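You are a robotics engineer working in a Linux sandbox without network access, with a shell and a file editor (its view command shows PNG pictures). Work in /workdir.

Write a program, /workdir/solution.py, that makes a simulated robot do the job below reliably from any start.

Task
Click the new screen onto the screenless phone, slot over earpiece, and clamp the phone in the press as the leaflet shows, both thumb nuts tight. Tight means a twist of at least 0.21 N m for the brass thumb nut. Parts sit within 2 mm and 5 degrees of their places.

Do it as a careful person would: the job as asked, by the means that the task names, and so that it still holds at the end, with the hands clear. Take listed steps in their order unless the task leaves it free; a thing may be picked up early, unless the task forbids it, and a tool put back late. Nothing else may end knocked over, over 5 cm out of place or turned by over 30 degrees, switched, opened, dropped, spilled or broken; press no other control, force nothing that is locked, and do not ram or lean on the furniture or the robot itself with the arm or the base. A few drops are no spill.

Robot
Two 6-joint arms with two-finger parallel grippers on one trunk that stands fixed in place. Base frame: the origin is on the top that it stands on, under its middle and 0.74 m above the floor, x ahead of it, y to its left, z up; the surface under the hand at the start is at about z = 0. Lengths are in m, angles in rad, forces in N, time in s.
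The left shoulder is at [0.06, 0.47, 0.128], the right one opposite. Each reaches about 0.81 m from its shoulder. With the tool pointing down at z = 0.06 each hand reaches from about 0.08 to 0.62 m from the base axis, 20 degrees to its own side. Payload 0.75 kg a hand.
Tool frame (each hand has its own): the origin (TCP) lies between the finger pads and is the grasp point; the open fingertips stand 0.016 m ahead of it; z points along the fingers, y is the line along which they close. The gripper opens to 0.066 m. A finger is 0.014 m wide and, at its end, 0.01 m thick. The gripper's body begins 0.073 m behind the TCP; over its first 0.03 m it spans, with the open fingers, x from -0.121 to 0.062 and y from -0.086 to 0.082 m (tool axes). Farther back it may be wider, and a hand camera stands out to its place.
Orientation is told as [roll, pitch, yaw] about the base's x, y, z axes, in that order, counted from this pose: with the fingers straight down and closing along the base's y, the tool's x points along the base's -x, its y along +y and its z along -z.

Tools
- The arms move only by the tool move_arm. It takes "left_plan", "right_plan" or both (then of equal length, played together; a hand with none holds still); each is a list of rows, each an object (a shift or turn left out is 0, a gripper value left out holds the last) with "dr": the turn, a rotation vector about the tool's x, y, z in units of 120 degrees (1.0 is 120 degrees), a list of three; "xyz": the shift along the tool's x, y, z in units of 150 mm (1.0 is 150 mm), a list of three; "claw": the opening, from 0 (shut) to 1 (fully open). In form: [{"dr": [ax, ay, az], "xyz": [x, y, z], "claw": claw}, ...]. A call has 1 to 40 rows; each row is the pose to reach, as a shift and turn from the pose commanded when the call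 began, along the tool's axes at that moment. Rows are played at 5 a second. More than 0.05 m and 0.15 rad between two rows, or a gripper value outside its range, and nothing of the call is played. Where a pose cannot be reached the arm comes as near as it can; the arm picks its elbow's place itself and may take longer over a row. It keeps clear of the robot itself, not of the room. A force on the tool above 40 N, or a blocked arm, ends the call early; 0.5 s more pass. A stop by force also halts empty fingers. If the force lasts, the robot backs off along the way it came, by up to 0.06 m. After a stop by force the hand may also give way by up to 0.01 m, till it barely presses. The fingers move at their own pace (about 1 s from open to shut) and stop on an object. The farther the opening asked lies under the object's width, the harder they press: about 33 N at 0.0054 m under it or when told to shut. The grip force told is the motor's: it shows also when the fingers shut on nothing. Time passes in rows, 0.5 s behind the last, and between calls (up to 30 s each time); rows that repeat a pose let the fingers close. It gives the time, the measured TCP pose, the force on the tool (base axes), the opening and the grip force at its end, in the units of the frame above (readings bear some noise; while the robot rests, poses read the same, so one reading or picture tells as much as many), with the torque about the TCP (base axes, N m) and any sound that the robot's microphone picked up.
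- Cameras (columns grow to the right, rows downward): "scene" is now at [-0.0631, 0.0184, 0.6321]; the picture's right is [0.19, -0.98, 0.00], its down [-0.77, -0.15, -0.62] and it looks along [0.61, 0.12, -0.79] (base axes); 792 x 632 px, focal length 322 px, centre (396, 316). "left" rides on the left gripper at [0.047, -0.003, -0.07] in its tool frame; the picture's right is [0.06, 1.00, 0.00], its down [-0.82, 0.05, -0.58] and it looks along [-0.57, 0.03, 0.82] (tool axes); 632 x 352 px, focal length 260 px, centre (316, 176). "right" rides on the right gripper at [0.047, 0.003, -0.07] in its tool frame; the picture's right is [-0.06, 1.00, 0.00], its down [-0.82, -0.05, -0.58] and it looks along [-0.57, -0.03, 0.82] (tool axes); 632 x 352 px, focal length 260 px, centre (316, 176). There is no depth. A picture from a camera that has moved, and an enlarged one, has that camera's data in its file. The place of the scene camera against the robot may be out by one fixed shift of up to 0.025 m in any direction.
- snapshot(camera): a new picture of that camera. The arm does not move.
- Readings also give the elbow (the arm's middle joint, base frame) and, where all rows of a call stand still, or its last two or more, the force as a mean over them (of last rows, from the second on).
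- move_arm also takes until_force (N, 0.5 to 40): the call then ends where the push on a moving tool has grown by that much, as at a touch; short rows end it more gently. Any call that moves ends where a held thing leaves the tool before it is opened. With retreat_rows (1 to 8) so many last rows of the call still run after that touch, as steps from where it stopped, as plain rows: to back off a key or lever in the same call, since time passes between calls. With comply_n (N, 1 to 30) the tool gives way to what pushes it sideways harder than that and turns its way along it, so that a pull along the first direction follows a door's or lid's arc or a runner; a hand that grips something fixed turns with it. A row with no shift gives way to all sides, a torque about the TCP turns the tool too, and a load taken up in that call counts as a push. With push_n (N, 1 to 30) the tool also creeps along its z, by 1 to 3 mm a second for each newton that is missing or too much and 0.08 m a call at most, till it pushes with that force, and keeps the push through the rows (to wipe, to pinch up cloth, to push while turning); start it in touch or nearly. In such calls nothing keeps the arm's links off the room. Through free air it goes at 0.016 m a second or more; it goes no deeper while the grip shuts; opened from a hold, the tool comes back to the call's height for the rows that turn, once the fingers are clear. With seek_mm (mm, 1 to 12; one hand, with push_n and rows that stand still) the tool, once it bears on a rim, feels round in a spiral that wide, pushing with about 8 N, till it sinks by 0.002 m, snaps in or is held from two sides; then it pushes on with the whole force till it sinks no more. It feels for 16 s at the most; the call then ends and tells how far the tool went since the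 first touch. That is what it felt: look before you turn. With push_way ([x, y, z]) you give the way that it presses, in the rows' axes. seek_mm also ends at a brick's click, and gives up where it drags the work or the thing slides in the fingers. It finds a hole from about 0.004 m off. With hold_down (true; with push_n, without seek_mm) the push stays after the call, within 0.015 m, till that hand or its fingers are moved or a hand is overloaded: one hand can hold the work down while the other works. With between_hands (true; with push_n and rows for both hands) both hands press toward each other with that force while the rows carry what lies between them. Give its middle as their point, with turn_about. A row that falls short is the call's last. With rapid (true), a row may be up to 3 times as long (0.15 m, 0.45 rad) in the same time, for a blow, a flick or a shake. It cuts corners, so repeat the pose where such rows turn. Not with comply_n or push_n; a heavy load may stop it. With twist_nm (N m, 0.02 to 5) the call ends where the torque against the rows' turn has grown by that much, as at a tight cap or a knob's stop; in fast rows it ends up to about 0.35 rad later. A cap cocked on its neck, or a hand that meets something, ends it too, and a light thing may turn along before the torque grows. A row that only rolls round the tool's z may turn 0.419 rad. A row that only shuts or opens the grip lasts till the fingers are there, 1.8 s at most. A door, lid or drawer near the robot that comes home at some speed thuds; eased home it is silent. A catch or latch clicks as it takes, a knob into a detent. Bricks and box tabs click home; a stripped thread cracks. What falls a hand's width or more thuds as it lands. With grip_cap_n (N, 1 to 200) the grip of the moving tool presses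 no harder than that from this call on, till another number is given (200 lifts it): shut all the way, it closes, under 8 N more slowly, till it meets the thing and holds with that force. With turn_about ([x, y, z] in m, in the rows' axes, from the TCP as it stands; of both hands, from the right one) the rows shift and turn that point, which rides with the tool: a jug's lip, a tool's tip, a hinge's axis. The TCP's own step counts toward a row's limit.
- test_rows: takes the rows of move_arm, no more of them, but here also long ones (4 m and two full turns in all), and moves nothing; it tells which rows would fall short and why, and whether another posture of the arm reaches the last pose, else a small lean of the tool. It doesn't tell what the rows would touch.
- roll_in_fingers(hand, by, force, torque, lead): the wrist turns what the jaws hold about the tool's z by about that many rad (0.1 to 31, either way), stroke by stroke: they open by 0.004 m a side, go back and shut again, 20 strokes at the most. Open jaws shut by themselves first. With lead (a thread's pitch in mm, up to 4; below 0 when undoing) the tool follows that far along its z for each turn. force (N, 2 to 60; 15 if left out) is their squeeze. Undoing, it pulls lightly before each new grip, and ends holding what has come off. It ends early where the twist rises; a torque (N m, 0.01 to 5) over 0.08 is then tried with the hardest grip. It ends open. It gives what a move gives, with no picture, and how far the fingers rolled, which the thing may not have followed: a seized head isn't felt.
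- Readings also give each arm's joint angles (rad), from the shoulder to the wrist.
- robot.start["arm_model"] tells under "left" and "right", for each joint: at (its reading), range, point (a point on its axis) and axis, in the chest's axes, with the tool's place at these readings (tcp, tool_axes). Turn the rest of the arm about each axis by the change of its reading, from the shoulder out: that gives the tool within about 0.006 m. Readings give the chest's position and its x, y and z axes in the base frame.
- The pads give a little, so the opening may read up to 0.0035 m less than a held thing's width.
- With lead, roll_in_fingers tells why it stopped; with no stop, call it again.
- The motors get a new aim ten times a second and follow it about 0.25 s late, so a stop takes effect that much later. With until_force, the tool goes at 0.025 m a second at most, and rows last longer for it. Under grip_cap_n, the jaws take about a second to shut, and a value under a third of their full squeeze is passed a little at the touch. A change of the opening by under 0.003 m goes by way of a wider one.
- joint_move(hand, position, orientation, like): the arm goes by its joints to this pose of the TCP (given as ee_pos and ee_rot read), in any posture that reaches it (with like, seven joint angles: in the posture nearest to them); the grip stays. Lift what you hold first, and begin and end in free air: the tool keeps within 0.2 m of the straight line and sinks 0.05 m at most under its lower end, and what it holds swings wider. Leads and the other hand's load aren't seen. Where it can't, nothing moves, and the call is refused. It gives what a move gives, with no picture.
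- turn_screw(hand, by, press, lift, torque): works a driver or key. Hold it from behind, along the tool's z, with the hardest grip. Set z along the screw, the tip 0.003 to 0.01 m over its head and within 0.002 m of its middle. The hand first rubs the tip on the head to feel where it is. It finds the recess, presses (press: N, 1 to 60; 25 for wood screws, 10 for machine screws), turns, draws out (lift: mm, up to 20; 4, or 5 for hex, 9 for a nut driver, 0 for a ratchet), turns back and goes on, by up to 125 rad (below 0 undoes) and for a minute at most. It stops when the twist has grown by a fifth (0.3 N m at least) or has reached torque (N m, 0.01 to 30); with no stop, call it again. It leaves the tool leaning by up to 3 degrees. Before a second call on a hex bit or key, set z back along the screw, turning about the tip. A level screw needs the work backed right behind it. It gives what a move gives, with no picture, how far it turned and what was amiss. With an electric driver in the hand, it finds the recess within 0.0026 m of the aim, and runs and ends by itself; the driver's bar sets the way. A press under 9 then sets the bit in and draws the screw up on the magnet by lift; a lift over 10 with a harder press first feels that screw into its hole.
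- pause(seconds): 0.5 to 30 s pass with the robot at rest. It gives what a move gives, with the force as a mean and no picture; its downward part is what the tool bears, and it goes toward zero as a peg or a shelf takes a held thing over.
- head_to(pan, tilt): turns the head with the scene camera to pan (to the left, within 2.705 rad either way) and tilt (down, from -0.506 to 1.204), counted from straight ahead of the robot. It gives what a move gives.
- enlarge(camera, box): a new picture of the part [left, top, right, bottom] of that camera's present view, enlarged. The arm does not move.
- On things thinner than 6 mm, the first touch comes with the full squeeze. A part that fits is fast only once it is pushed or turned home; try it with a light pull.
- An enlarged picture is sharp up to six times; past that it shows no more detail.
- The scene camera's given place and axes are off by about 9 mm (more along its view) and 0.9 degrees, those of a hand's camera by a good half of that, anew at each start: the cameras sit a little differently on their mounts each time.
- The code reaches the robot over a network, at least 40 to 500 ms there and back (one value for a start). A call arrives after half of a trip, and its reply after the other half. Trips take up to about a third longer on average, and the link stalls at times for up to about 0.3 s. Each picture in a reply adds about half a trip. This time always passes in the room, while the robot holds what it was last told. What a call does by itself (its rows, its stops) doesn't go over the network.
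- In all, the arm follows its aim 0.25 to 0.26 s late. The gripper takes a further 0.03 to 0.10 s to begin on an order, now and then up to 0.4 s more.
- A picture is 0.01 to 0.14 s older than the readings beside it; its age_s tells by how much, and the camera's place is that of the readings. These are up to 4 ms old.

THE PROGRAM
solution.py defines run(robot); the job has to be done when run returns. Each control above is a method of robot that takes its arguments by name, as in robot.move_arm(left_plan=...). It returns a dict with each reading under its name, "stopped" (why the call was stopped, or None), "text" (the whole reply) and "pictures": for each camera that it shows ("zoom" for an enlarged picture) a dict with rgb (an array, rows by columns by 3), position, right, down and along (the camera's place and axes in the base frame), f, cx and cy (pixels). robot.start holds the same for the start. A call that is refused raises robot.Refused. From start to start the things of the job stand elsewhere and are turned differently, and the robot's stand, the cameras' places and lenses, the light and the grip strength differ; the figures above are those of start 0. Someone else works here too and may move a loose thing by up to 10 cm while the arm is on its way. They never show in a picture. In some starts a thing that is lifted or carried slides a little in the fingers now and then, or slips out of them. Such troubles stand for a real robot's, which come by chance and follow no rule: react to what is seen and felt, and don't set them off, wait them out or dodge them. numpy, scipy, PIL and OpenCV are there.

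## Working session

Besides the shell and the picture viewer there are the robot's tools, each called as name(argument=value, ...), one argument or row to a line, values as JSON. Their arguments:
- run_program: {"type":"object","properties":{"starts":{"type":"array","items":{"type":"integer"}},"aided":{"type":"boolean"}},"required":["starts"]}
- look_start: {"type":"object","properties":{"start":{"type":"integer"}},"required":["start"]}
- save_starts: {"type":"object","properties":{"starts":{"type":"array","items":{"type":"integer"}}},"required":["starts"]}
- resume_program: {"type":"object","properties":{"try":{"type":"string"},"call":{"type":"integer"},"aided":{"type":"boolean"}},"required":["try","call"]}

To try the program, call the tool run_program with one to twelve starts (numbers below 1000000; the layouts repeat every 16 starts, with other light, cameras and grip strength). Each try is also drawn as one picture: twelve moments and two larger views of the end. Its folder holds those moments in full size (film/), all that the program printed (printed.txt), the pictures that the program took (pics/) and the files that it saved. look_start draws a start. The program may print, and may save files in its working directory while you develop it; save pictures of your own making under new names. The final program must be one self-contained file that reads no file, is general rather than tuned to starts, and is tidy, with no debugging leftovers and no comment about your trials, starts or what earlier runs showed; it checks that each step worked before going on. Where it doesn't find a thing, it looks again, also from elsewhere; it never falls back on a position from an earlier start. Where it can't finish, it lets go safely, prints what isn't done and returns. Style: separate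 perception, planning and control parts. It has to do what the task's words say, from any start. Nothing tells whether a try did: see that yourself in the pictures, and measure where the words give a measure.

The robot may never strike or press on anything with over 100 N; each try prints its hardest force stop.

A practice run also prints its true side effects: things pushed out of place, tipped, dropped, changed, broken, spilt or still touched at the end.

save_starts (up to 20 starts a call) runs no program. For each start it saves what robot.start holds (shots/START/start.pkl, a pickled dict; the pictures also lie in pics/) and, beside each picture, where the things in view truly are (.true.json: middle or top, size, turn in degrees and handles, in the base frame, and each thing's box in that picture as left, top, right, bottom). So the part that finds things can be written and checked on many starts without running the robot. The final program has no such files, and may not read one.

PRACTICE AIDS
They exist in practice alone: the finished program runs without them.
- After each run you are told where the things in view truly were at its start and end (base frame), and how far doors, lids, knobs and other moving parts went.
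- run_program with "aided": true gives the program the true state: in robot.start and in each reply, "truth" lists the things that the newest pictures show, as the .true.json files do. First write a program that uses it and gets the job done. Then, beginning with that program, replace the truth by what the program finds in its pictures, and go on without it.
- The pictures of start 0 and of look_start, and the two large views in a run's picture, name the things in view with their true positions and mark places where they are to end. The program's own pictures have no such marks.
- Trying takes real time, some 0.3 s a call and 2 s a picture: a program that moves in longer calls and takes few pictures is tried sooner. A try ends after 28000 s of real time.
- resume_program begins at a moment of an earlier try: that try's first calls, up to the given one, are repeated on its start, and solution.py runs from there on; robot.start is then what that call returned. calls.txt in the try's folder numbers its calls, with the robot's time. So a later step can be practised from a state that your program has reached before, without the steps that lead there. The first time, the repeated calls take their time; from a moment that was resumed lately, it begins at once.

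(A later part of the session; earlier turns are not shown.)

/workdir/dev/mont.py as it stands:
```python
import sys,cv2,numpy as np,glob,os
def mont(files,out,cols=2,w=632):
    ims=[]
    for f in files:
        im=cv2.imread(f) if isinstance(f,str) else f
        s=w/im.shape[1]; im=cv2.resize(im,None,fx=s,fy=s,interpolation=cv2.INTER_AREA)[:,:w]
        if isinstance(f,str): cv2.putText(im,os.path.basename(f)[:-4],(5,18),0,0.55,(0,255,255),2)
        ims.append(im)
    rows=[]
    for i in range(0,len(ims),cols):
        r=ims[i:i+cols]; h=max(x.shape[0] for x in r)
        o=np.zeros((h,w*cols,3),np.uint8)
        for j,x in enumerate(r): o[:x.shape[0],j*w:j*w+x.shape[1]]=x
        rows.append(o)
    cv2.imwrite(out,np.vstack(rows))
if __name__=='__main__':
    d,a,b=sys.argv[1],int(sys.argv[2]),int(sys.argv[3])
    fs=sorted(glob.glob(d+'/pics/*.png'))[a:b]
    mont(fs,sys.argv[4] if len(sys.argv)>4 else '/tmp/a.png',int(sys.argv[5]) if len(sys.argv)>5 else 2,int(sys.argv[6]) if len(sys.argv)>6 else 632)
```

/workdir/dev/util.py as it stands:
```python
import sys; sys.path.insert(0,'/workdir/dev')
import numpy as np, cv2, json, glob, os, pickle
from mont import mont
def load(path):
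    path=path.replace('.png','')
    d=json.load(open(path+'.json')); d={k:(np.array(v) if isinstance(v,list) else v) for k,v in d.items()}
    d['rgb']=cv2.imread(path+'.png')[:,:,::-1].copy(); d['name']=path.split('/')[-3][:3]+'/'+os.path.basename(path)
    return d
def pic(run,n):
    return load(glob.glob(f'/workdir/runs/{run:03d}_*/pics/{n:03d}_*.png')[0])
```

View /tmp/a.png

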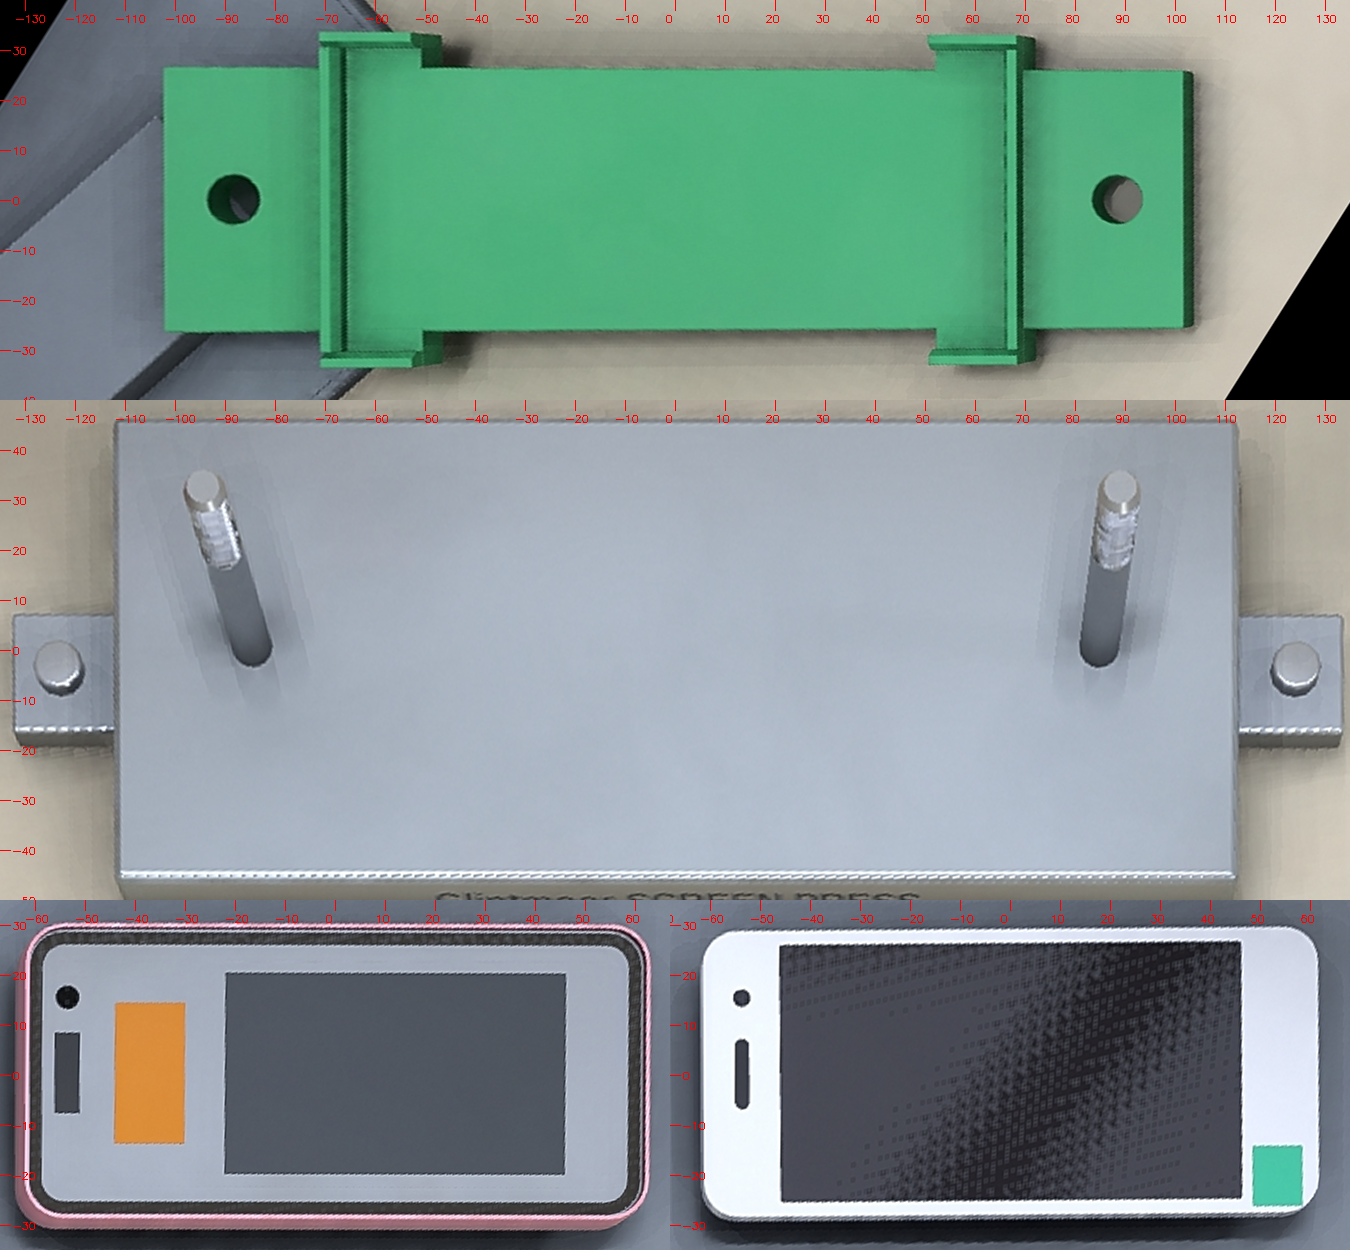

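```bash
mkdir -p /workdir/src; cd /workdir; cat > src/a_head.py <<'EOF'
"""Fit a new screen to a phone and clamp it in the screen press.

The program has four parts: geometry (poses and the shapes of the things),
perception (finding those shapes in pictures), control (moving the soft arms
precisely) and planning (grasps and the steps of the leaflet).
"""
import cv2
import numpy as np
from scipy.spatial import ConvexHull
from scipy.spatial.transform import Rotation

MM = 1e-3
DEG = np.pi / 180


# =============================================================================
# Geometry
# =============================================================================

def pose(position=(0, 0, 0), turn=(0, 0, 0)):
    """A 4 x 4 pose from a position and a rotation vector."""
    T = np.eye(4)
    T[:3, :3] = cv2.Rodrigues(np.array(turn, float))[0]
    T[:3, 3] = position
    return T


def inv(T):
    out = np.eye(4)
    out[:3, :3] = T[:3, :3].T
    out[:3, 3] = -T[:3, :3].T @ T[:3, 3]
    return out


def between(A, B):
    """Shift and turn (six numbers) from pose A to pose B, in A's axes."""
    D = inv(A) @ B
    return np.r_[D[:3, 3], Rotation.from_matrix(D[:3, :3]).as_rotvec()]


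def moved(T, step):
    """The pose T after a shift and turn in its own axes."""
    return T @ pose(step[:3], step[3:])


def shifted(T, shift):
    """The pose T after a shift in the base's axes."""
    return pose(shift) @ T


def raised(T, height):
    return shifted(T, (0, 0, height))


def apply(T, points):
    return np.asarray(points, float) @ T[:3, :3].T + T[:3, 3]


def flat(x, y, z, yaw):
    return pose((x, y, z), (0, 0, yaw))


def yaw_of(T):
    return np.arctan2(T[1, 0], T[0, 0])


def tilt_of(T):
    return np.arccos(np.clip(T[2, 2], -1, 1))


def wrap(angle):
    return (angle + np.pi) % (2 * np.pi) - np.pi


def norm(v):
    return float(np.linalg.norm(v))


def spread(xy, z, tilt, yaw):
    """Standard deviations of a pose, given in mm and degrees."""
    return np.array([xy * MM, xy * MM, z * MM, tilt * DEG, tilt * DEG, yaw * DEG])


ANY = (0, 0, 0)
LIGHTER = (0.58, 0.58, 0.58)
DARKER = (-0.58, -0.58, -0.58)
BLUER = (-0.7, 0, 0.7)
LESS_RED = (-0.8, 0.6, 0)


class Shape:
    """What a camera can see of a thing. Sizes are given in mm and kept in m.

    Edges are points with a tangent. Their contrast is the change of colour
    from the left of the tangent to its right, or ANY. Rods are upright
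    cylinders, whose outline depends on the view. Solids hide what is behind
    them. Patches (class, weight, x0, x1, y0, y1) tell the colours from above.
    """

    def __init__(self, top=0.0, width=0.0, length=0.0):
        self.top, self.width, self.length = top * MM, width * MM, length * MM
        self.edges = np.zeros((0, 10))
        self.rods = []
        self.solids = []
        self.patches = []

    def _add(self, points, tangents, contrast, weight):
        rest = np.tile(np.r_[contrast, weight], (len(points), 1))
        self.edges = np.vstack([self.edges, np.c_[points * MM, tangents, rest]])

    def line(self, a, b, count, contrast=ANY, weight=1.0):
        a, b = np.array(a, float), np.array(b, float)
        t = (np.arange(count) + 0.8) / (count + 0.6)
        self._add(a + t[:, None] * (b - a), np.tile((b - a) / norm(b - a), (count, 1)), contrast, weight)

    def ring(self, x, y, z, radius, count, contrast=ANY, weight=1.0, start=0.0, sweep=2 * np.pi):
        a = start + sweep * (np.arange(count) + 0.5) / count
        points = np.c_[x + radius * np.cos(a), y + radius * np.sin(a), np.full(count, z)]
        self._add(points, np.c_[-np.sin(a), np.cos(a), np.zeros(count)], contrast, weight)

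    def frame(self, x0, x1, y0, y1, z, counts, contrast=ANY, weight=1.0, corner=0.0):
        """A level rectangle, with round corners if their radius is given."""
        c = corner
        self.line((x0 + c, y0, z), (x1 - c, y0, z), counts[0], contrast, weight)
        self.line((x1, y0 + c, z), (x1, y1 - c, z), counts[1], contrast, weight)
        self.line((x1 - c, y1, z), (x0 + c, y1, z), counts[0], contrast, weight)
        self.line((x0, y1 - c, z), (x0, y0 + c, z), counts[1], contrast, weight)
        if c:
            for k, (x, y) in enumerate([(x1 - c, y1 - c), (x0 + c, y1 - c), (x0 + c, y0 + c), (x1 - c, y0 + c)]):
                self.ring(x, y, z, c, 3, contrast, weight, k * np.pi / 2, np.pi / 2)

    def rod(self, x, y, z0, z1, radius, count, weight=1.0):
        self.rods.append((x * MM, y * MM, z0 * MM, z1 * MM, radius * MM, count, weight))

    def hull(self, points):
        planes = ConvexHull(np.array(points, float) * MM).equations
        self.solids.append(np.unique(planes.round(7), axis=0))

    def block(self, x0, x1, y0, y1, z0, z1, corner=0.0):
        c = 0.6 * corner
        outline = [(x, y) for x in (x0 + c, x1 - c) for y in (y0, y1)]
        outline += [(x, y) for x in (x0, x1) for y in (y0 + c, y1 - c)]
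        self.hull([(x, y, z) for x, y in outline for z in (z0, z1)])

    def drum(self, x, y, z0, z1, radius):
        angles = np.arange(16) * np.pi / 8
        self.hull([(x + radius * np.cos(a), y + radius * np.sin(a), z) for a in angles for z in (z0, z1)])

    def edges_from(self, eye):
        """All edges, with the rods' outlines as seen from a point."""
        parts = [self.edges]
        for x, y, z0, z1, radius, count, weight in self.rods:
            bearing = np.arctan2(eye[1] - y, eye[0] - x)
            half = np.arccos(min(1.0, radius / max(np.hypot(eye[0] - x, eye[1] - y), 1e-6)))
            for a in (bearing - half, bearing + half):
                rows = np.tile([x + radius * np.cos(a), y + radius * np.sin(a), 0, 0, 0, 1, *ANY, weight], (count, 1))
                rows[:, 2] = z0 + (z1 - z0) * (np.arange(count) + 0.5) / count
                parts.append(rows)
        return np.vstack(parts)


class Body:
    """A shape (or a camera) with its pose, which may ride on another body."""

    def __init__(self, name, shape=None, local=None, parent=None):
        self.name, self.shape, self.parent = name, shape, parent
        self.local = np.eye(4) if local is None else local

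    @property
    def world(self):
        return self.local if self.parent is None else self.parent.world @ self.local

    def attach(self, parent):
        world = self.world
        self.parent = parent
        self.put(world)

    def put(self, world):
        self.local = world if self.parent is None else inv(self.parent.world) @ world

    def rides_on(self, other):
        return self is other or (self.parent is not None and self.parent.rides_on(other))


EOF
cat > src/c_vision.py <<'EOF'
# =============================================================================
# Perception
# =============================================================================

def ramp(x, low, high):
    return np.clip((x - low) / (high - low), 0, 1)


class View:
    """One picture and the camera body that took it."""

    def __init__(self, picture, camera):
        self.camera = camera
        self.rgb = np.ascontiguousarray(picture['rgb'][:, :, :3], np.float32)
        self.f = float(picture['f'])
        self.centre = np.array([picture['cx'], picture['cy']], float) - 0.5
        self.size = np.array(self.rgb.shape[1::-1])
        self._maps = {}

    def project(self, points):
        local = apply(inv(self.camera.world), points)
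        depth = np.maximum(local[..., 2], 1e-3)
        return self.centre + self.f * local[..., :2] / depth[..., None], local

    def inside(self, pixels, margin=3):
        return np.all((pixels >= margin) & (pixels <= self.size - 1 - margin), axis=-1)

    def smooth(self, sigma):
        if sigma not in self._maps:
            self._maps[sigma] = cv2.GaussianBlur(self.rgb, (0, 0), sigma)
        return self._maps[sigma]

    def colour(self, name):
        """How much each pixel (0 to 1) belongs to a colour class."""
        if name not in self._maps:
            r, g, b = np.moveaxis(self.smooth(0.7), 2, 0) + 6
            value = np.maximum(np.maximum(r, g), b)
            light = max(np.percentile(value, 85), 120)
            warmth = (r - b) / value
            if name == 'green':
                out = ramp((g - r) / g, 0.15, 0.3) * ramp((g - b) / g, 0.03, 0.12)
            elif name == 'red':
                out = ramp((r - g) / r, 0.47, 0.57)
            elif name == 'brass':
                out = ramp(warmth, 0.48, 0.6) * ramp((r - g) / r, 0.58, 0.48)
            elif name == 'dark':
                out = ramp(value / light, 0.52, 0.36) * ramp(np.abs(warmth), 0.5, 0.35)
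            elif name == 'white':
                out = ramp(np.minimum(g, b) / light, 0.55, 0.8)
            else:
                usual = np.percentile(warmth[value > 0.6 * light], 75)
                out = ramp(usual - warmth, 0.06, 0.12) * ramp(value / light, 0.35, 0.45) * ramp((g - r) / g, 0.25, 0.15)
            self._maps[name] = out.astype(np.float32)
        return self._maps[name]

    def ridges(self):
        """Edge strength (0 to 1) for eight directions of the edge's normal."""
        if 'ridges' not in self._maps:
            image = self.smooth(1.0)
            scale = 8 * (image.mean(axis=2, keepdims=True) + 40)
            gx, gy = cv2.Sobel(image, -1, 1, 0) / scale, cv2.Sobel(image, -1, 0, 1) / scale
            xx, xy, yy = (gx * gx).sum(2), (gx * gy).sum(2), (gy * gy).sum(2)
            maps = []
            for a in np.arange(8) * np.pi / 8:
                across = np.maximum(xx * np.cos(a) ** 2 + 2 * xy * np.cos(a) * np.sin(a) + yy * np.sin(a) ** 2, 0)
                strength = np.maximum(np.sqrt(across) - 1.5 * np.sqrt(np.maximum(xx + yy - across, 0)) - 0.008, 0)
                maps.append((strength / (strength + 0.03)).astype(np.float32))
            self._maps['ridges'] = maps
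        return self._maps['ridges']


def hidden(points, eye, bodies):
    """Which of the points the bodies' solids hide from the eye."""
    out = np.zeros(len(points), bool)
    for body in bodies:
        T = inv(body.world)
        start, end = apply(T, points), apply(T, eye)
        for planes in body.shape.solids:
            a = start @ planes[:, :3].T + planes[:, 3] + 0.12 * MM
            b = planes[:, :3] @ end + planes[:, 3] + 0.12 * MM
            if np.all(b < 0):
                continue
            cross = a / np.where(np.abs(a - b) < 1e-12, 1e-12, a - b)
            enter = np.where(a > 0, np.where(b > 0, 2.0, cross), 0.0).max(axis=1)
            leave = np.where((a <= 0) & (b > 0), cross, 1.0).min(axis=1)
            out |= enter < leave
    return out


class Sight:
    """The edges of one body that one view should show."""

    def __init__(self, view, body, blockers):
        self.view, self.body = view, body
        eye = view.camera.world[:3, 3]
        edges = body.shape.edges_from(apply(inv(body.world), eye))
        points = apply(body.world, edges[:, :3])
        pixels, local = view.project(points)
        keep = np.flatnonzero(view.inside(pixels) & (local[:, 2] > 0.01))
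        self.index = keep[~hidden(points[keep], eye, set(blockers) | {body})]
        self.edges = edges[self.index]
        self.found = np.zeros((len(self.index), 2))
        self.trust = np.zeros(len(self.index))
        self.update()

    def update(self):
        T = self.body.world
        self.points = apply(T, self.edges[:, :3])
        self.pixels, local = self.view.project(self.points)
        ahead = self.view.project(self.points + 1e-4 * self.edges[:, 3:6] @ T[:3, :3].T)[0] - self.pixels
        self.tangent = ahead / np.maximum(np.linalg.norm(ahead, axis=1, keepdims=True), 1e-9)
        self.normal = np.c_[-self.tangent[:, 1], self.tangent[:, 0]]
        self.per_mm = self.view.f * MM / np.maximum(local[:, 2], 0.01)

    def measure(self, reach):
        """Look across each edge, up to reach (mm), for the nearest clear step in colour."""
        if not len(self.edges):
            return
        window = np.maximum(reach * self.per_mm, 1.5)
        step = max(0.5, window.max() / 24)
        offsets = step * np.arange(-int(window.max() / step) - 3, int(window.max() / step) + 4)
        image = self.view.smooth(0.6 if step < 1 else 1.2)
        across = self.pixels[:, None] + offsets[None, :, None] * self.normal[:, None]
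        strips = []
        for along in (-1.5, 0.0, 1.5):
            at = (across + along * self.tangent[:, None]).astype(np.float32)
            strips.append(cv2.remap(image, at[..., 0], at[..., 1], cv2.INTER_CUBIC, borderMode=cv2.BORDER_REPLICATE))
        profile = sum(strips) / 3
        slope = np.gradient(profile, step, axis=1)
        contrast = self.edges[:, 6:9]
        strength = np.where(contrast.any(axis=1)[:, None], np.einsum('nlc,nc->nl', slope, contrast),
                            np.linalg.norm(slope, axis=2))
        askew = np.linalg.norm(strips[2] - strips[0], axis=2) / 3
        clear = np.maximum(strength - askew - 1.5, 0) / (profile.mean(axis=2) + 40)
        clear = clear / (clear + 0.04)
        peak = np.zeros(strength.shape, bool)
        peak[:, 1:-1] = (strength[:, 1:-1] >= strength[:, :-2]) & (strength[:, 1:-1] > strength[:, 2:])
        peak &= (np.abs(offsets) <= window[:, None]) & self.view.inside(across, 1)
        worth = peak * clear * np.exp(-(offsets / window[:, None]) ** 2)
        rows, best = np.arange(len(worth)), np.clip(worth.argmax(axis=1), 1, len(offsets) - 2)
        before, middle, after = (strength[rows, best + k] for k in (-1, 0, 1))
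        fine = np.clip(0.5 * (before - after) / np.minimum(before - 2 * middle + after, -1e-6), -0.5, 0.5)
        self.found = self.pixels + (offsets[best] + fine * step)[:, None] * self.normal
        self.trust = np.where(worth[rows, best] > 0.05, clear[rows, best], 0.0)

    def misses(self):
        return np.einsum('ni,ni->n', self.found - self.pixels, self.normal)

    def agreement(self):
        """The share of the expected edges that the picture shows in their place."""
        if len(self.edges) < 8:
            return 0.0
        good = (self.trust > 0) & (np.abs(self.misses()) < np.maximum(0.9, 0.35 * self.per_mm))
        return float(np.average(good, weights=self.edges[:, 9]))


def image_motion(view, body, points, free):
    """How the points' pixels move with each free body's six pose numbers."""
    camera = view.camera.world
    local = apply(inv(camera), points)
    depth = np.maximum(local[:, 2], 0.01)
    lens = np.zeros((len(points), 2, 3))
    lens[:, 0, 0] = lens[:, 1, 1] = view.f / depth
    lens[:, :, 2] = -view.f * local[:, :2] / depth[:, None] ** 2
    lens = lens @ camera[:3, :3].T
    J = np.zeros((len(points), 2, 6 * len(free)))
    for k, mover in enumerate(free):
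        sign = int(body.rides_on(mover)) - int(view.camera.rides_on(mover))
        if sign:
            T = mover.world
            J[:, :, 6 * k:6 * k + 3] = sign * lens @ T[:3, :3]
            J[:, :, 6 * k + 3:6 * k + 6] = sign * np.cross((points - T[:3, 3])[:, None], lens) @ T[:3, :3]
    return J


class Fit:
    """Moves free bodies until their shapes lie on the pictures.

    pairs lists (view, body); free maps a body to the spread of its pose about
    where it is now; blockers are the bodies that may hide edges.
    """

    def __init__(self, pairs, free, blockers):
        self.pairs, self.free, self.blockers = pairs, list(free), blockers
        self.start = [body.local.copy() for body in self.free]
        self.sigma = np.concatenate([free[body] for body in self.free])
        self.sights = []

    def offset(self):
        return np.concatenate([between(T, body.local) for T, body in zip(self.start, self.free)])

    def step(self, change):
        for k, body in enumerate(self.free):
            body.local = moved(body.local, change[6 * k:6 * k + 6])

    def undo(self):
        for T, body in zip(self.start, self.free):
            body.local = T.copy()

    def look(self):
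        self.sights = [Sight(view, body, self.blockers) for view, body in self.pairs]
        return self.sights

    def search(self, blurs=(5.0, 2.5, 1.2), trials=3000):
        """A random search over blurred edge and colour maps (blurs in mm), for poses that are far off."""
        rng = np.random.default_rng(0)
        width = None
        for blur in blurs:
            terms = [term for sight in self.look() for term in self._search_terms(sight, blur)]
            if not terms:
                break
            stiffness = sum(np.einsum('nia,nib->ab', J, J) / scale ** 2 for _, _, J, _, _, scale in terms)
            stiffness /= sum(len(term[1]) for term in terms)
            for reach, count in ((width, 2 * trials), (blur, trials)):
                precision = np.diag(self.sigma ** -2.0) + (stiffness / reach ** 2 if reach else 0)
                root = np.linalg.cholesky(np.linalg.inv(precision))
                if reach == width:
                    best = np.zeros(len(self.sigma))
                changes = best + np.vstack([0 * best, rng.standard_normal((count, len(best))) @ root.T])
                score = -0.006 * (((changes + self.offset()) / self.sigma) ** 2).sum(axis=1)
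                score += self._search_score(terms, changes.astype(np.float32))
                best = changes[score.argmax()]
            self.step(best)
            width = blur * 1.1
        return self

    def _search_terms(self, sight, blur):
        view, body = sight.view, sight.body
        if len(sight.edges) < 6:
            return
        scale = float(np.median(sight.per_mm))
        shrink = max(1, int(blur * scale / 2))
        sigma = max(0.6 * blur * scale / shrink, 0.6)

        def soften(image, grow):
            if grow:
                image = cv2.dilate(image, np.ones((2 * int(0.4 * blur * scale) + 1,) * 2, np.uint8))
            small = cv2.resize(image, None, fx=1 / shrink, fy=1 / shrink, interpolation=cv2.INTER_AREA)
            return cv2.GaussianBlur(small, (0, 0), sigma)

        def term(maps, layer, points, weights):
            pixels = (view.project(points)[0] + 0.5) / shrink
            return maps, pixels, image_motion(view, body, points, self.free) / shrink, layer, weights, scale / shrink

        some = slice(None, None, max(1, len(sight.edges) // 120))
        layer = np.round(np.arctan2(sight.normal[some, 1], sight.normal[some, 0]) * 8 / np.pi).astype(int) % 8
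        weights = sight.edges[some, 9]
        yield term(np.array([soften(m, True) for m in view.ridges()]), layer, sight.points[some], weights / weights.sum())
        for name, weight, x0, x1, y0, y1 in body.shape.patches:
            grid = np.array([(x * MM, y * MM, body.shape.top) for x in np.linspace(x0, x1, 7) for y in np.linspace(y0, y1, 3)])
            points = apply(body.world, grid)
            others = [b for b in self.blockers if b is not body]
            points = points[view.inside(view.project(points)[0]) & ~hidden(points, view.camera.world[:3, 3], others)]
            if len(points):
                yield term(soften(view.colour(name), False)[None], 0, points, np.full(len(points), 0.6 * weight / len(grid)))

    @staticmethod
    def _search_score(terms, changes):
        score = 0
        for maps, pixels, J, layer, weights, _ in terms:
            at = (pixels.reshape(-1) + changes @ J.reshape(-1, J.shape[2]).T.astype(np.float32)).astype(int)
            u, v = np.clip(at[:, 0::2], 0, maps.shape[2] - 1), np.clip(at[:, 1::2], 0, maps.shape[1] - 1)
            score = score + maps[layer, v, u] @ weights
        return score

    def refine(self, reaches=(3.0, 2.0, 1.2, 0.8, 0.5, 0.5)):
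        """Robust least squares on the edges, in ever narrower windows (mm)."""
        for k, reach in enumerate(reaches):
            if k in (0, len(reaches) - 2):
                self.look()
            for sight in self.sights:
                sight.measure(reach)
            for _ in range(3):
                H, g = np.diag(self.sigma ** -2.0), -self.offset() / self.sigma ** 2
                for sight in self.sights:
                    J = np.einsum('ni,nia->na', sight.normal, image_motion(sight.view, sight.body, sight.points, self.free))
                    miss, weight = sight.misses(), self.weights(sight, reach)
                    H, g = H + J.T @ (J * weight[:, None]), g + J.T @ (weight * miss)
                self.step(np.linalg.solve(H, g))
                for sight in self.sights:
                    sight.update()
        return self

    @staticmethod
    def weights(sight, reach):
        soft = np.maximum(0.35 * reach * sight.per_mm, 0.45)
        noise = 0.5 ** 2 + (0.2 * sight.per_mm) ** 2
        return sight.trust * sight.edges[:, 9] / noise / (1 + (sight.misses() / soft) ** 2)

    def agreement(self, body=None, view=None):
        """The worst agreement among the sights of this body or view that show enough."""
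        shares = [s.agreement() for s in self.sights
                  if body in (None, s.body) and view in (None, s.view) and len(s.edges) >= 8]
        return min(shares, default=0.0)


def candidates(view, shape, height, area, count=3, yaws=None):
    """The best places (score, pose) for a shape that lies flat, by its colours in a view from above."""
    cell = 2 * MM if shape.length > 0.05 else 1 * MM
    xs, ys = np.arange(area[0], area[1], cell), np.arange(area[2], area[3], cell)
    X, Y = np.meshgrid(xs, ys)
    pixels, local = view.project(np.dstack([X, Y, np.full(X.shape, height + shape.top)]))
    pixels = np.where(local[..., 2:] > 0.01, pixels, -9).astype(np.float32)
    planes = {name: cv2.remap(view.colour(name), pixels[..., 0], pixels[..., 1], cv2.INTER_LINEAR)
              for name in {patch[0] for patch in shape.patches}}
    half = int((np.hypot(shape.length, shape.width) / 2 + 12 * MM) / cell)
    U, V = np.meshgrid(*[np.arange(-half, half + 1) * cell / MM] * 2)
    best, best_yaw = np.full(X.shape, -9, np.float32), np.zeros(X.shape)
    for yaw in np.arange(0, shape.symmetry, 5 * DEG) if yaws is None else yaws:
        x, y = U * np.cos(yaw) + V * np.sin(yaw), V * np.cos(yaw) - U * np.sin(yaw)
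        score = 0
        for name, plane in planes.items():
            kernel = np.zeros(U.shape, np.float32)
            for _, weight, x0, x1, y0, y1 in (patch for patch in shape.patches if patch[0] == name):
                mask = (x >= x0 - 1) & (x <= x1 + 1) & (y >= y0 - 1) & (y <= y1 + 1)
                kernel += mask * np.float32(weight / mask.sum())
            score = score + cv2.filter2D(plane, -1, kernel, borderType=cv2.BORDER_CONSTANT)
        best_yaw[score > best] = yaw
        best = np.maximum(best, score)
    found = []
    for _ in range(count):
        i, j = np.unravel_index(best.argmax(), best.shape)
        found.append((float(best[i, j]), flat(xs[j], ys[i], height, best_yaw[i, j])))
        best[np.hypot(X - xs[j], Y - ys[i]) < max(0.9 * shape.width, 0.3 * shape.length)] = -9
    return found


EOF
cat > dev/shapes_dev.py <<'EOF'
P=dict(S=84.0,
 bL=111,bW=45,bH=14,bB=0.5,eL=132,eW=12,eH=5,oX=122,oR=4.5,oH=9,sR=4,sH=60,sC=2,sT=2.7,sS=40,
 mL=97,mW=25,mH=8,mR=5,mX0=48,mX1=66,mY1=33,mT=12,mYi=31,mXi=64,
 pL=97,pW=28,pH=8,pR=5, rL=100,rW=27,rH=10,rR=4.7,
 fL=62.5,fW=29.5,fC=8,fT=7,fH=5.5,fiL=58.5,fiW=25.5,fiC=4,fb0=-22,fb1=46,fbW=20,fo0=-44,fo1=-30,foW=14,fe0=-56,fe1=-51,feW=8,fcX=-53.5,fcY=15,fcR=2.2,frL=61.5,frW=28.5,
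 cL=61,cW=28,cC=7,cH=2,cd0=-45.5,cd1=45.5,cdW=25.3,ct0=48,ct1=58,cty0=-26,cty1=-14,csX=-53,csW=5.5,csR=1.4,ccY=15,ccR=1.6,
 nR=15,nH=16,nr=4.3)
def around(name,L,W,w=-0.5):
    return [(name,w/3,-L,L,W+5,W+9),(name,w/3,-L,L,-W-9,-W-5),(name,w/6,L+5,L+9,-W,W),(name,w/6,-L-9,-L-5,-W,W)]
def build(P):
    g=type('P',(),P); S={}
    s=Shape(g.bH,2*g.bW,2*g.bL); s.symmetry=np.pi
    s.frame(-g.bL,g.bL,-g.bW,g.bW,g.bH-g.bB,(30,14)); s.frame(-g.bL,g.bL,-g.bW,g.bW,0.5,(14,6),weight=0.3)
    s.block(-g.bL,g.bL,-g.bW,g.bW,0,g.bH-g.bB)
    for k in (-1,1):
        s.line((k*g.eL,-g.eW,g.eH),(k*g.eL,g.eW,g.eH),5)
        for j in (-1,1): s.line((k*g.bL,j*g.eW,g.eH),(k*g.eL,j*g.eW,g.eH),4)
        s.ring(k*g.oX,0,g.oH,g.oR,10,weight=0.5)
        s.rod(k*g.S,0,g.bH+1,g.sH-g.sC,g.sR,14); s.ring(k*g.S,0,g.bH,g.sR,12); s.ring(k*g.S,0,g.sH,g.sT,12); s.ring(k*g.S,0,g.sS,g.sR,12,weight=0.5)
        s.drum(k*g.S,0,g.bH,g.sH-g.sC,g.sR)
    s.patches=[('grey',1,-108,108,-42,42)]+around('grey',111,45,-0.9)
    S['press']=s
    s=Shape(g.mH,2*g.mW,2*g.mL); s.symmetry=np.pi
    s.block(-g.mL,g.mL,-g.mW,g.mW,0,g.mH)
    for k in (-1,1):
        s.ring(k*g.S,0,g.mH,g.mR,16)
        for z,w in ((g.mH,1),(0,0.4)):
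            s.line((k*g.mL,-g.mW,z),(k*g.mL,g.mW,z),10,weight=w)
            s.line((-g.mX0,k*g.mW,z),(g.mX0,k*g.mW,z),18,weight=w)
            for j in (-1,1): s.line((k*g.mX1,j*g.mW,z),(k*g.mL,j*g.mW,z),6,weight=w)
        s.line((k*g.mX1,-30,g.mT),(k*g.mX1,30,g.mT),8,weight=0.5); s.line((k*g.mXi,-30,g.mT),(k*g.mXi,30,g.mT),8,weight=0.5)
        s.block(k*g.mX0,k*g.mX1,-g.mY1,g.mY1,0,g.mH); s.block(k*g.mXi,k*g.mX1,-g.mY1,g.mY1,0,g.mT)
        for j in (-1,1):
            s.line((k*g.mX0,j*g.mY1,g.mT),(k*g.mX1,j*g.mY1,g.mT),4); s.line((k*g.mX0,j*g.mY1,0),(k*g.mX1,j*g.mY1,0),4,weight=0.4)
            s.line((k*g.mX0,j*g.mYi,g.mT),(k*g.mXi,j*g.mYi,g.mT),3,weight=0.4)
            s.line((k*g.mX0,j*g.mW,g.mH),(k*g.mX0,j*30,g.mH),2)
            s.block(k*g.mX0,k*g.mX1,j*g.mYi,j*g.mY1,0,g.mT)
    s.patches=[('green',1,-94,94,-22,22)]+around('green',97,29)
    S['mould']=s
    for n,c,L,W,H,R in (('pad','dark',g.pL,g.pW,g.pH,g.pR),('plate','red',g.rL,g.rW,g.rH,g.rR)):
        s=Shape(H,2*W,2*L); s.symmetry=np.pi
        s.frame(-L,L,-W,W,H,(32,12)); s.frame(-L,L,-W,W,0,(24,8),weight=0.4); s.block(-L,L,-W,W,0,H)
        for k in (-1,1): s.ring(k*g.S,0,H,R,16)
        s.patches=[(c,1,3-L,L-3,3-W,W-3)]+around(c,L,W+3,-0.8)
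        S[n]=s
    s=Shape(g.fH,2*g.fW,2*g.fL); s.symmetry=2*np.pi
    s.frame(-g.fL,g.fL,-g.fW,g.fW,g.fT,(18,8),LESS_RED,0.5,g.fC)
    s.frame(-g.fiL,g.fiL,-g.fiW,g.fiW,g.fH,(18,8),DARKER,0.7,g.fiC)
    s.frame(g.fb0,g.fb1,-g.fbW,g.fbW,g.fH,(16,10),LIGHTER); s.frame(g.fo0,g.fo1,-g.foW,g.foW,g.fH,(4,8),BLUER)
    s.frame(g.fe0,g.fe1,-g.feW,g.feW,g.fH,(1,4),LIGHTER); s.ring(g.fcX,g.fcY,g.fH,g.fcR,8,LIGHTER)
    s.block(-g.fL,g.fL,-g.fW,g.fW,0,g.fH,g.fC)
    s.patches=[('brass',0.6,-42,-32,-12,12),('dark',0.4,-19,43,-17,17),('brass',-0.5,-24,50,-22,22),('brass',-0.3,-58,-50,-20,20),('dark',-0.2,-28,-25,-20,20)]
    S['phone']=s
    s=Shape(g.cH,2*g.cW,2*g.cL); s.symmetry=2*np.pi
    s.frame(-g.cL,g.cL,-g.cW,g.cW,g.cH,(18,10),DARKER,0.7,g.cC); s.frame(g.cd0,g.cd1,-g.cdW,g.cdW,g.cH,(20,12),LIGHTER)
    s.frame(g.ct0,g.ct1,g.cty0,g.cty1,g.cH,(3,3),(1,0,0)); s.frame(g.csX-g.csR,g.csX+g.csR,-g.csW,g.csW,g.cH,(0,3),LIGHTER); s.ring(g.csX,g.ccY,g.cH,g.ccR,6,LIGHTER)
    s.block(-g.cL,g.cL,-g.cW,g.cW,0,g.cH,g.cC)
    s.patches=[('dark',0.35,-42,42,-22,22),('white',0.2,-58,-49,-24,-10),('white',0.2,49,58,-8,24),('green',0.25,50,56,-24,-16),('green',-0.3,-58,44,-24,24),('white',-0.2,-42,42,-22,22)]
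    S['screen']=s
    s=Shape(g.nH,2*g.nR,2*g.nR); s.symmetry=0.01
    s.ring(0,0,g.nH,g.nR,40); s.ring(0,0,g.nH,g.nr,16); s.ring(0,0,0,g.nR,32,weight=0.6); s.rod(0,0,1,g.nH-1,g.nR,4,0.5); s.drum(0,0,0,g.nH,g.nR)
    s.patches=[('brass',1,-10,10,-10,10)]+around('brass',15,15,-0.7)
    S['nut']=s
    return S
EOF
cat >> dev/util.py <<'EOF'
def srcs(*names):
    return ''.join(open(n).read() for n in names)
def campose(p):
    T=np.eye(4); R=np.c_[p['right'],p['down'],p['along']]; U,_,V=np.linalg.svd(R); T[:3,:3]=U@V; T[:3,3]=p['position']; return T
def draw(view,sights,scale=1,crop=None):
    im=np.clip(view.rgb[:,:,::-1],0,255).astype(np.uint8).copy()
    if scale!=1: im=cv2.resize(im,None,fx=scale,fy=scale,interpolation=cv2.INTER_CUBIC)
    for s in sights:
        if s.view is not view: continue
        good=(s.trust>0)&(np.abs(s.misses())<np.maximum(0.9,0.35*s.per_mm))
        for p,g in zip(s.pixels,good):
            q=(p+0.5)*scale-0.5
            cv2.circle(im,(int(q[0]*16),int(q[1]*16)),16,(255,255,0) if g else (255,0,255),-1,cv2.LINE_AA,4)
    return im
EOF
cat > /tmp/t1.py <<'EOF'
import sys,time; sys.path.insert(0,'/workdir/dev')
from util import *
exec(srcs('src/a_head.py','src/c_vision.py','dev/shapes_dev.py'))
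S=build(P)
key={'mould':'mould','phone':'phone','pad':'pad','plate':'plate','screen':'white screen','nut':'nut'}
for s in range(16):
    d=pickle.load(open(f'shots/{s}/start.pkl','rb')); p=d['pictures']['scene']
    v=View(p,Body('c',None,campose(p)))
    t=json.load(open(f'shots/{s}/pics/000_scene.true.json'))['things']
    out=[];t0=time.time()
    for n,h in (('press',0),('mould',0.005),('phone',0.014),('screen',0.014),('pad',0.014),('plate',0.014),('nut',0)):
        c=candidates(v,S[n],h,(-0.05,0.6,-0.6,0.65),3 if n!='nut' else 4)
        if n=='press': out.append(f"press {c[0][1][:2,3].round(3)} {np.degrees(yaw_of(c[0][1])):.0f} "+'/'.join('%.2f'%x[0] for x in c)); continue
        tt=[x for x in t if x['name'].endswith(key[n])]
        e=[min(np.linalg.norm(x[1][:2,3]-y['centre'][:2]) for y in tt) for x in c]
        out.append(n+' '+'/'.join('%.2f%s'%(x[0],'*' if ee<0.03 else '') for x,ee in zip(c,e)))
    print(s,' | '.join(out),'%.1fs'%(time.time()-t0))
EOF
python3 /tmp/t1.py
```

```text
0 press [0.328 0.054] 90 0.89/0.75/0.68 | mould 0.92*/0.66/0.65 | phone 0.59/0.59/0.56* | screen 0.84*/0.56/0.54 | pad 0.62*/0.61/0.60 | plate 1.00*/0.59/0.58 | nut 0.97*/0.43/0.23/0.22* 14.2s
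1 press [0.32 0.02] 90 0.78/0.70/0.69 | mould 0.97*/0.63/0.63 | phone 0.96*/0.64/0.59 | screen 0.91*/0.53/0.53 | pad 0.70/0.66/0.62 | plate 0.94*/0.61/0.61 | nut 0.99*/0.99*/0.66/0.64 13.5s
2 press [ 0.384 -0.348] 105 0.80/0.77/0.70 | mould 0.96*/0.63/0.62 | phone 0.94*/0.70/0.67 | screen 0.96*/0.61/0.56 | pad 0.63/0.63/0.61* | plate 0.99*/0.58/0.57 | nut 0.99*/0.99*/0.70/0.69 15.2s
3 press [0.342 0.176] 90 0.88/0.84/0.63 | mould 0.99*/0.63/0.63 | phone 0.81*/0.77/0.57 | screen 0.94*/0.60/0.58 | pad 0.67/0.62/0.61 | plate 0.96/0.61/0.60 | nut 0.96*/0.93*/0.50/0.12 14.6s
4 press [0.312 0.166] 90 0.89/0.72/0.70 | mould 0.98*/0.63/0.63 | phone 0.89*/0.84/0.59 | screen 0.98*/0.67/0.64 | pad 0.70*/0.68/0.63 | plate 1.00*/0.58/0.57 | nut 0.99*/0.99*/0.54/0.54 14.1s
5 press [ 0.312 -0.066] 90 0.91/0.86/0.76 | mould 0.99*/0.62/0.62 | phone 0.90/0.66/0.59 | screen 0.94/0.52/0.50 | pad 0.67/0.65/0.60 | plate 0.99*/0.58/0.58 | nut 0.99/0.98*/0.52/0.45 13.9s
6 press [ 0.326 -0.008] 90 0.93/0.75/0.70 | mould 0.98*/0.65/0.64 | phone 0.81*/0.60/0.59 | screen 0.92*/0.52/0.50 | pad 0.79/0.66/0.64 | plate 1.00*/0.59/0.59 | nut 0.99*/0.99*/0.52/0.14 14.0s
7 press [0.348 0.024] 90 0.90/0.83/0.73 | mould 0.98*/0.64/0.63 | phone 0.92/0.58/0.58 | screen 0.84/0.48/0.48 | pad 0.62/0.60*/0.60 | plate 1.00*/0.58/0.58 | nut 0.99/0.95*/0.56/0.34 14.6s
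8 press [0.29  0.034] 90 0.91/0.80/0.72 | mould 0.98/0.63/0.62 | phone 0.69*/0.59/0.58 | screen 0.93*/0.55/0.51 | pad 0.62/0.59/0.59 | plate 0.97/0.60/0.60 | nut 0.99/0.99/0.80/0.62 15.2s
9 press [ 0.314 -0.026] 90 0.85/0.76/0.63 | mould 0.91*/0.72/0.61 | phone 0.82/0.71*/0.69 | screen 0.87*/0.67/0.66 | pad 0.62/0.60/0.59 | plate 1.00*/0.59/0.59 | nut 0.96*/0.94*/0.47/0.45 15.0s
10 press [0.302 0.068] 90 0.93/0.87/0.72 | mould 0.99*/0.63/0.62 | phone 0.90*/0.63/0.58 | screen 0.80*/0.45/0.44 | pad 0.66/0.63/0.62* | plate 1.00*/0.58/0.58 | nut 0.99/0.98/0.81/0.81 13.5s
11 press [0.204 0.262] 95 0.83/0.72/0.65 | mould 0.98*/0.63/0.63 | phone 0.82*/0.71/0.58 | screen 0.91*/0.45/0.45 | pad 0.63/0.60/0.60 | plate 0.98*/0.57/0.56 | nut 0.99*/0.98*/0.80/0.78 14.3s
12 press [0.27  0.024] 90 0.81/0.62/0.61 | mould 0.90*/0.69/0.62 | phone 0.96*/0.78/0.76 | screen 0.96*/0.51/0.51 | pad 0.61/0.61/0.61 | plate 0.96*/0.60/0.60 | nut 0.98*/0.97*/0.75/0.74 14.5s
13 press [0.288 0.008] 90 0.91/0.74/0.68 | mould 0.94*/0.65/0.65 | phone 0.71*/0.59/0.59 | screen 0.88*/0.55/0.54 | pad 0.79*/0.63/0.60 | plate 1.00*/0.59/0.58 | nut 0.99*/0.98*/0.61/0.59 14.6s
14 press [ 0.33  -0.054] 90 0.87/0.68/0.67 | mould 0.90*/0.71/0.60 | phone 0.81*/0.59/0.59 | screen 0.95/0.60/0.60 | pad 0.65/0.64/0.64 | plate 1.00*/0.58/0.58 | nut 0.99*/0.98*/0.53/0.10 15.2s
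15 press [0.32  0.074] 90 0.91/0.79/0.63 | mould 0.92*/0.70/0.62 | phone 0.65*/0.63/0.59 | screen 0.94*/0.60/0.59 | pad 0.79/0.61*/0.60 | plate 1.00*/0.58/0.57 | nut 0.98*/0.97*/0.74/0.74 15.2s
```

```bash
cd /workdir; cat > /tmp/t2.py <<'EOF'
import sys,time; sys.path.insert(0,'/workdir/dev')
from util import *
exec(srcs('src/a_head.py','src/c_vision.py','dev/shapes_dev.py'))
ims=[]
for s in (0,2,9,11):
    d=pickle.load(open(f'shots/{s}/start.pkl','rb')); p=d['pictures']['scene']
    v=View(p,Body('c',None,campose(p)))
    c=(slice(170,500),slice(170,680))
    ims.append(p['rgb'][c][:,:,::-1].copy())
    ims.append((np.dstack([v.colour('grey'),v.colour('dark'),v.colour('brass')])[c]*255).astype(np.uint8))
mont(ims,'/tmp/a.png',2,600)
for s in range(16):
    d=pickle.load(open(f'shots/{s}/start.pkl','rb')); p=d['pictures']['scene']
    t=json.load(open(f'shots/{s}/pics/000_scene.true.json'))['things']
    o=[]
    for x in t:
        if x['name'].split()[-1] in ('pad','plate','screen','nut'):
            b=x['box']; u,v=(b[0]+b[2])//2,(b[1]+b[3])//2
            if 'nut' in x['name']: u+=4
            o.append(x['name'].split()[-1]+str(np.median(p['rgb'][v-1:v+2,u-1:u+2].reshape(-1,3),axis=0).astype(int)))
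    print(s,np.percentile(p['rgb'].max(axis=2),85),' '.join(o))
EOF
python3 /tmp/t2.py
```

```text
0 204.0 pad[44 46 50] plate[125  44  24] screen[65 64 72] nut[246 233 120] nut[142 109  40]
1 222.0 pad[54 52 54] plate[147  49  28] screen[47 42 41] nut[170 126  45] nut[177 134  47]
2 207.0 pad[40 39 38] plate[133  44  21] screen[42 38 34] nut[168 131  44] nut[135 100  28]
3 154.0 pad[39 38 39] plate[106  32  16] screen[36 32 31] nut[219 179  71] nut[104  75  23]
4 224.0 pad[53 55 57] plate[122  40  21] screen[39 36 36] nut[176 138  46] nut[168 132  44]
5 200.0 pad[45 45 44] plate[119  39  18] screen[53 49 47] nut[227 182  62] nut[146 109  34]
6 217.0 pad[46 45 43] plate[149  50  24] screen[42 38 33] nut[162 123  43] nut[172 130  43]
7 203.0 pad[44 40 38] plate[135  42  21] screen[42 36 33] nut[246 198  81] nut[158 113  37]
8 203.0 pad[41 40 37] plate[127  41  19] screen[53 49 47] nut[156 114  40] nut[153 111  38]
9 170.0 pad[31 33 35] plate[122  41  24] screen[30 29 30] nut[123  97  36] nut[161 131  49]
10 208.0 pad[51 49 44] plate[145  46  20] screen[92 87 82] nut[156 112  30] nut[153 108  26]
11 238.0 pad[61 57 53] plate[172  56  28] screen[51 44 39] nut[177 127  41] nut[166 116  36]
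12 189.0 pad[40 38 38] plate[134  42  21] screen[45 38 36] nut[127  89  27] nut[127  91  29]
13 200.0 pad[55 57 58] plate[147  52  29] screen[65 66 71] nut[157 121  44] nut[146 112  37]
14 233.0 pad[38 39 38] plate[144  50  25] screen[39 35 35] nut[209 166  58] nut[170 130  40]
15 217.0 pad[47 46 42] plate[130  42  19] screen[50 45 46] nut[165 120  38] nut[166 127  41]
```

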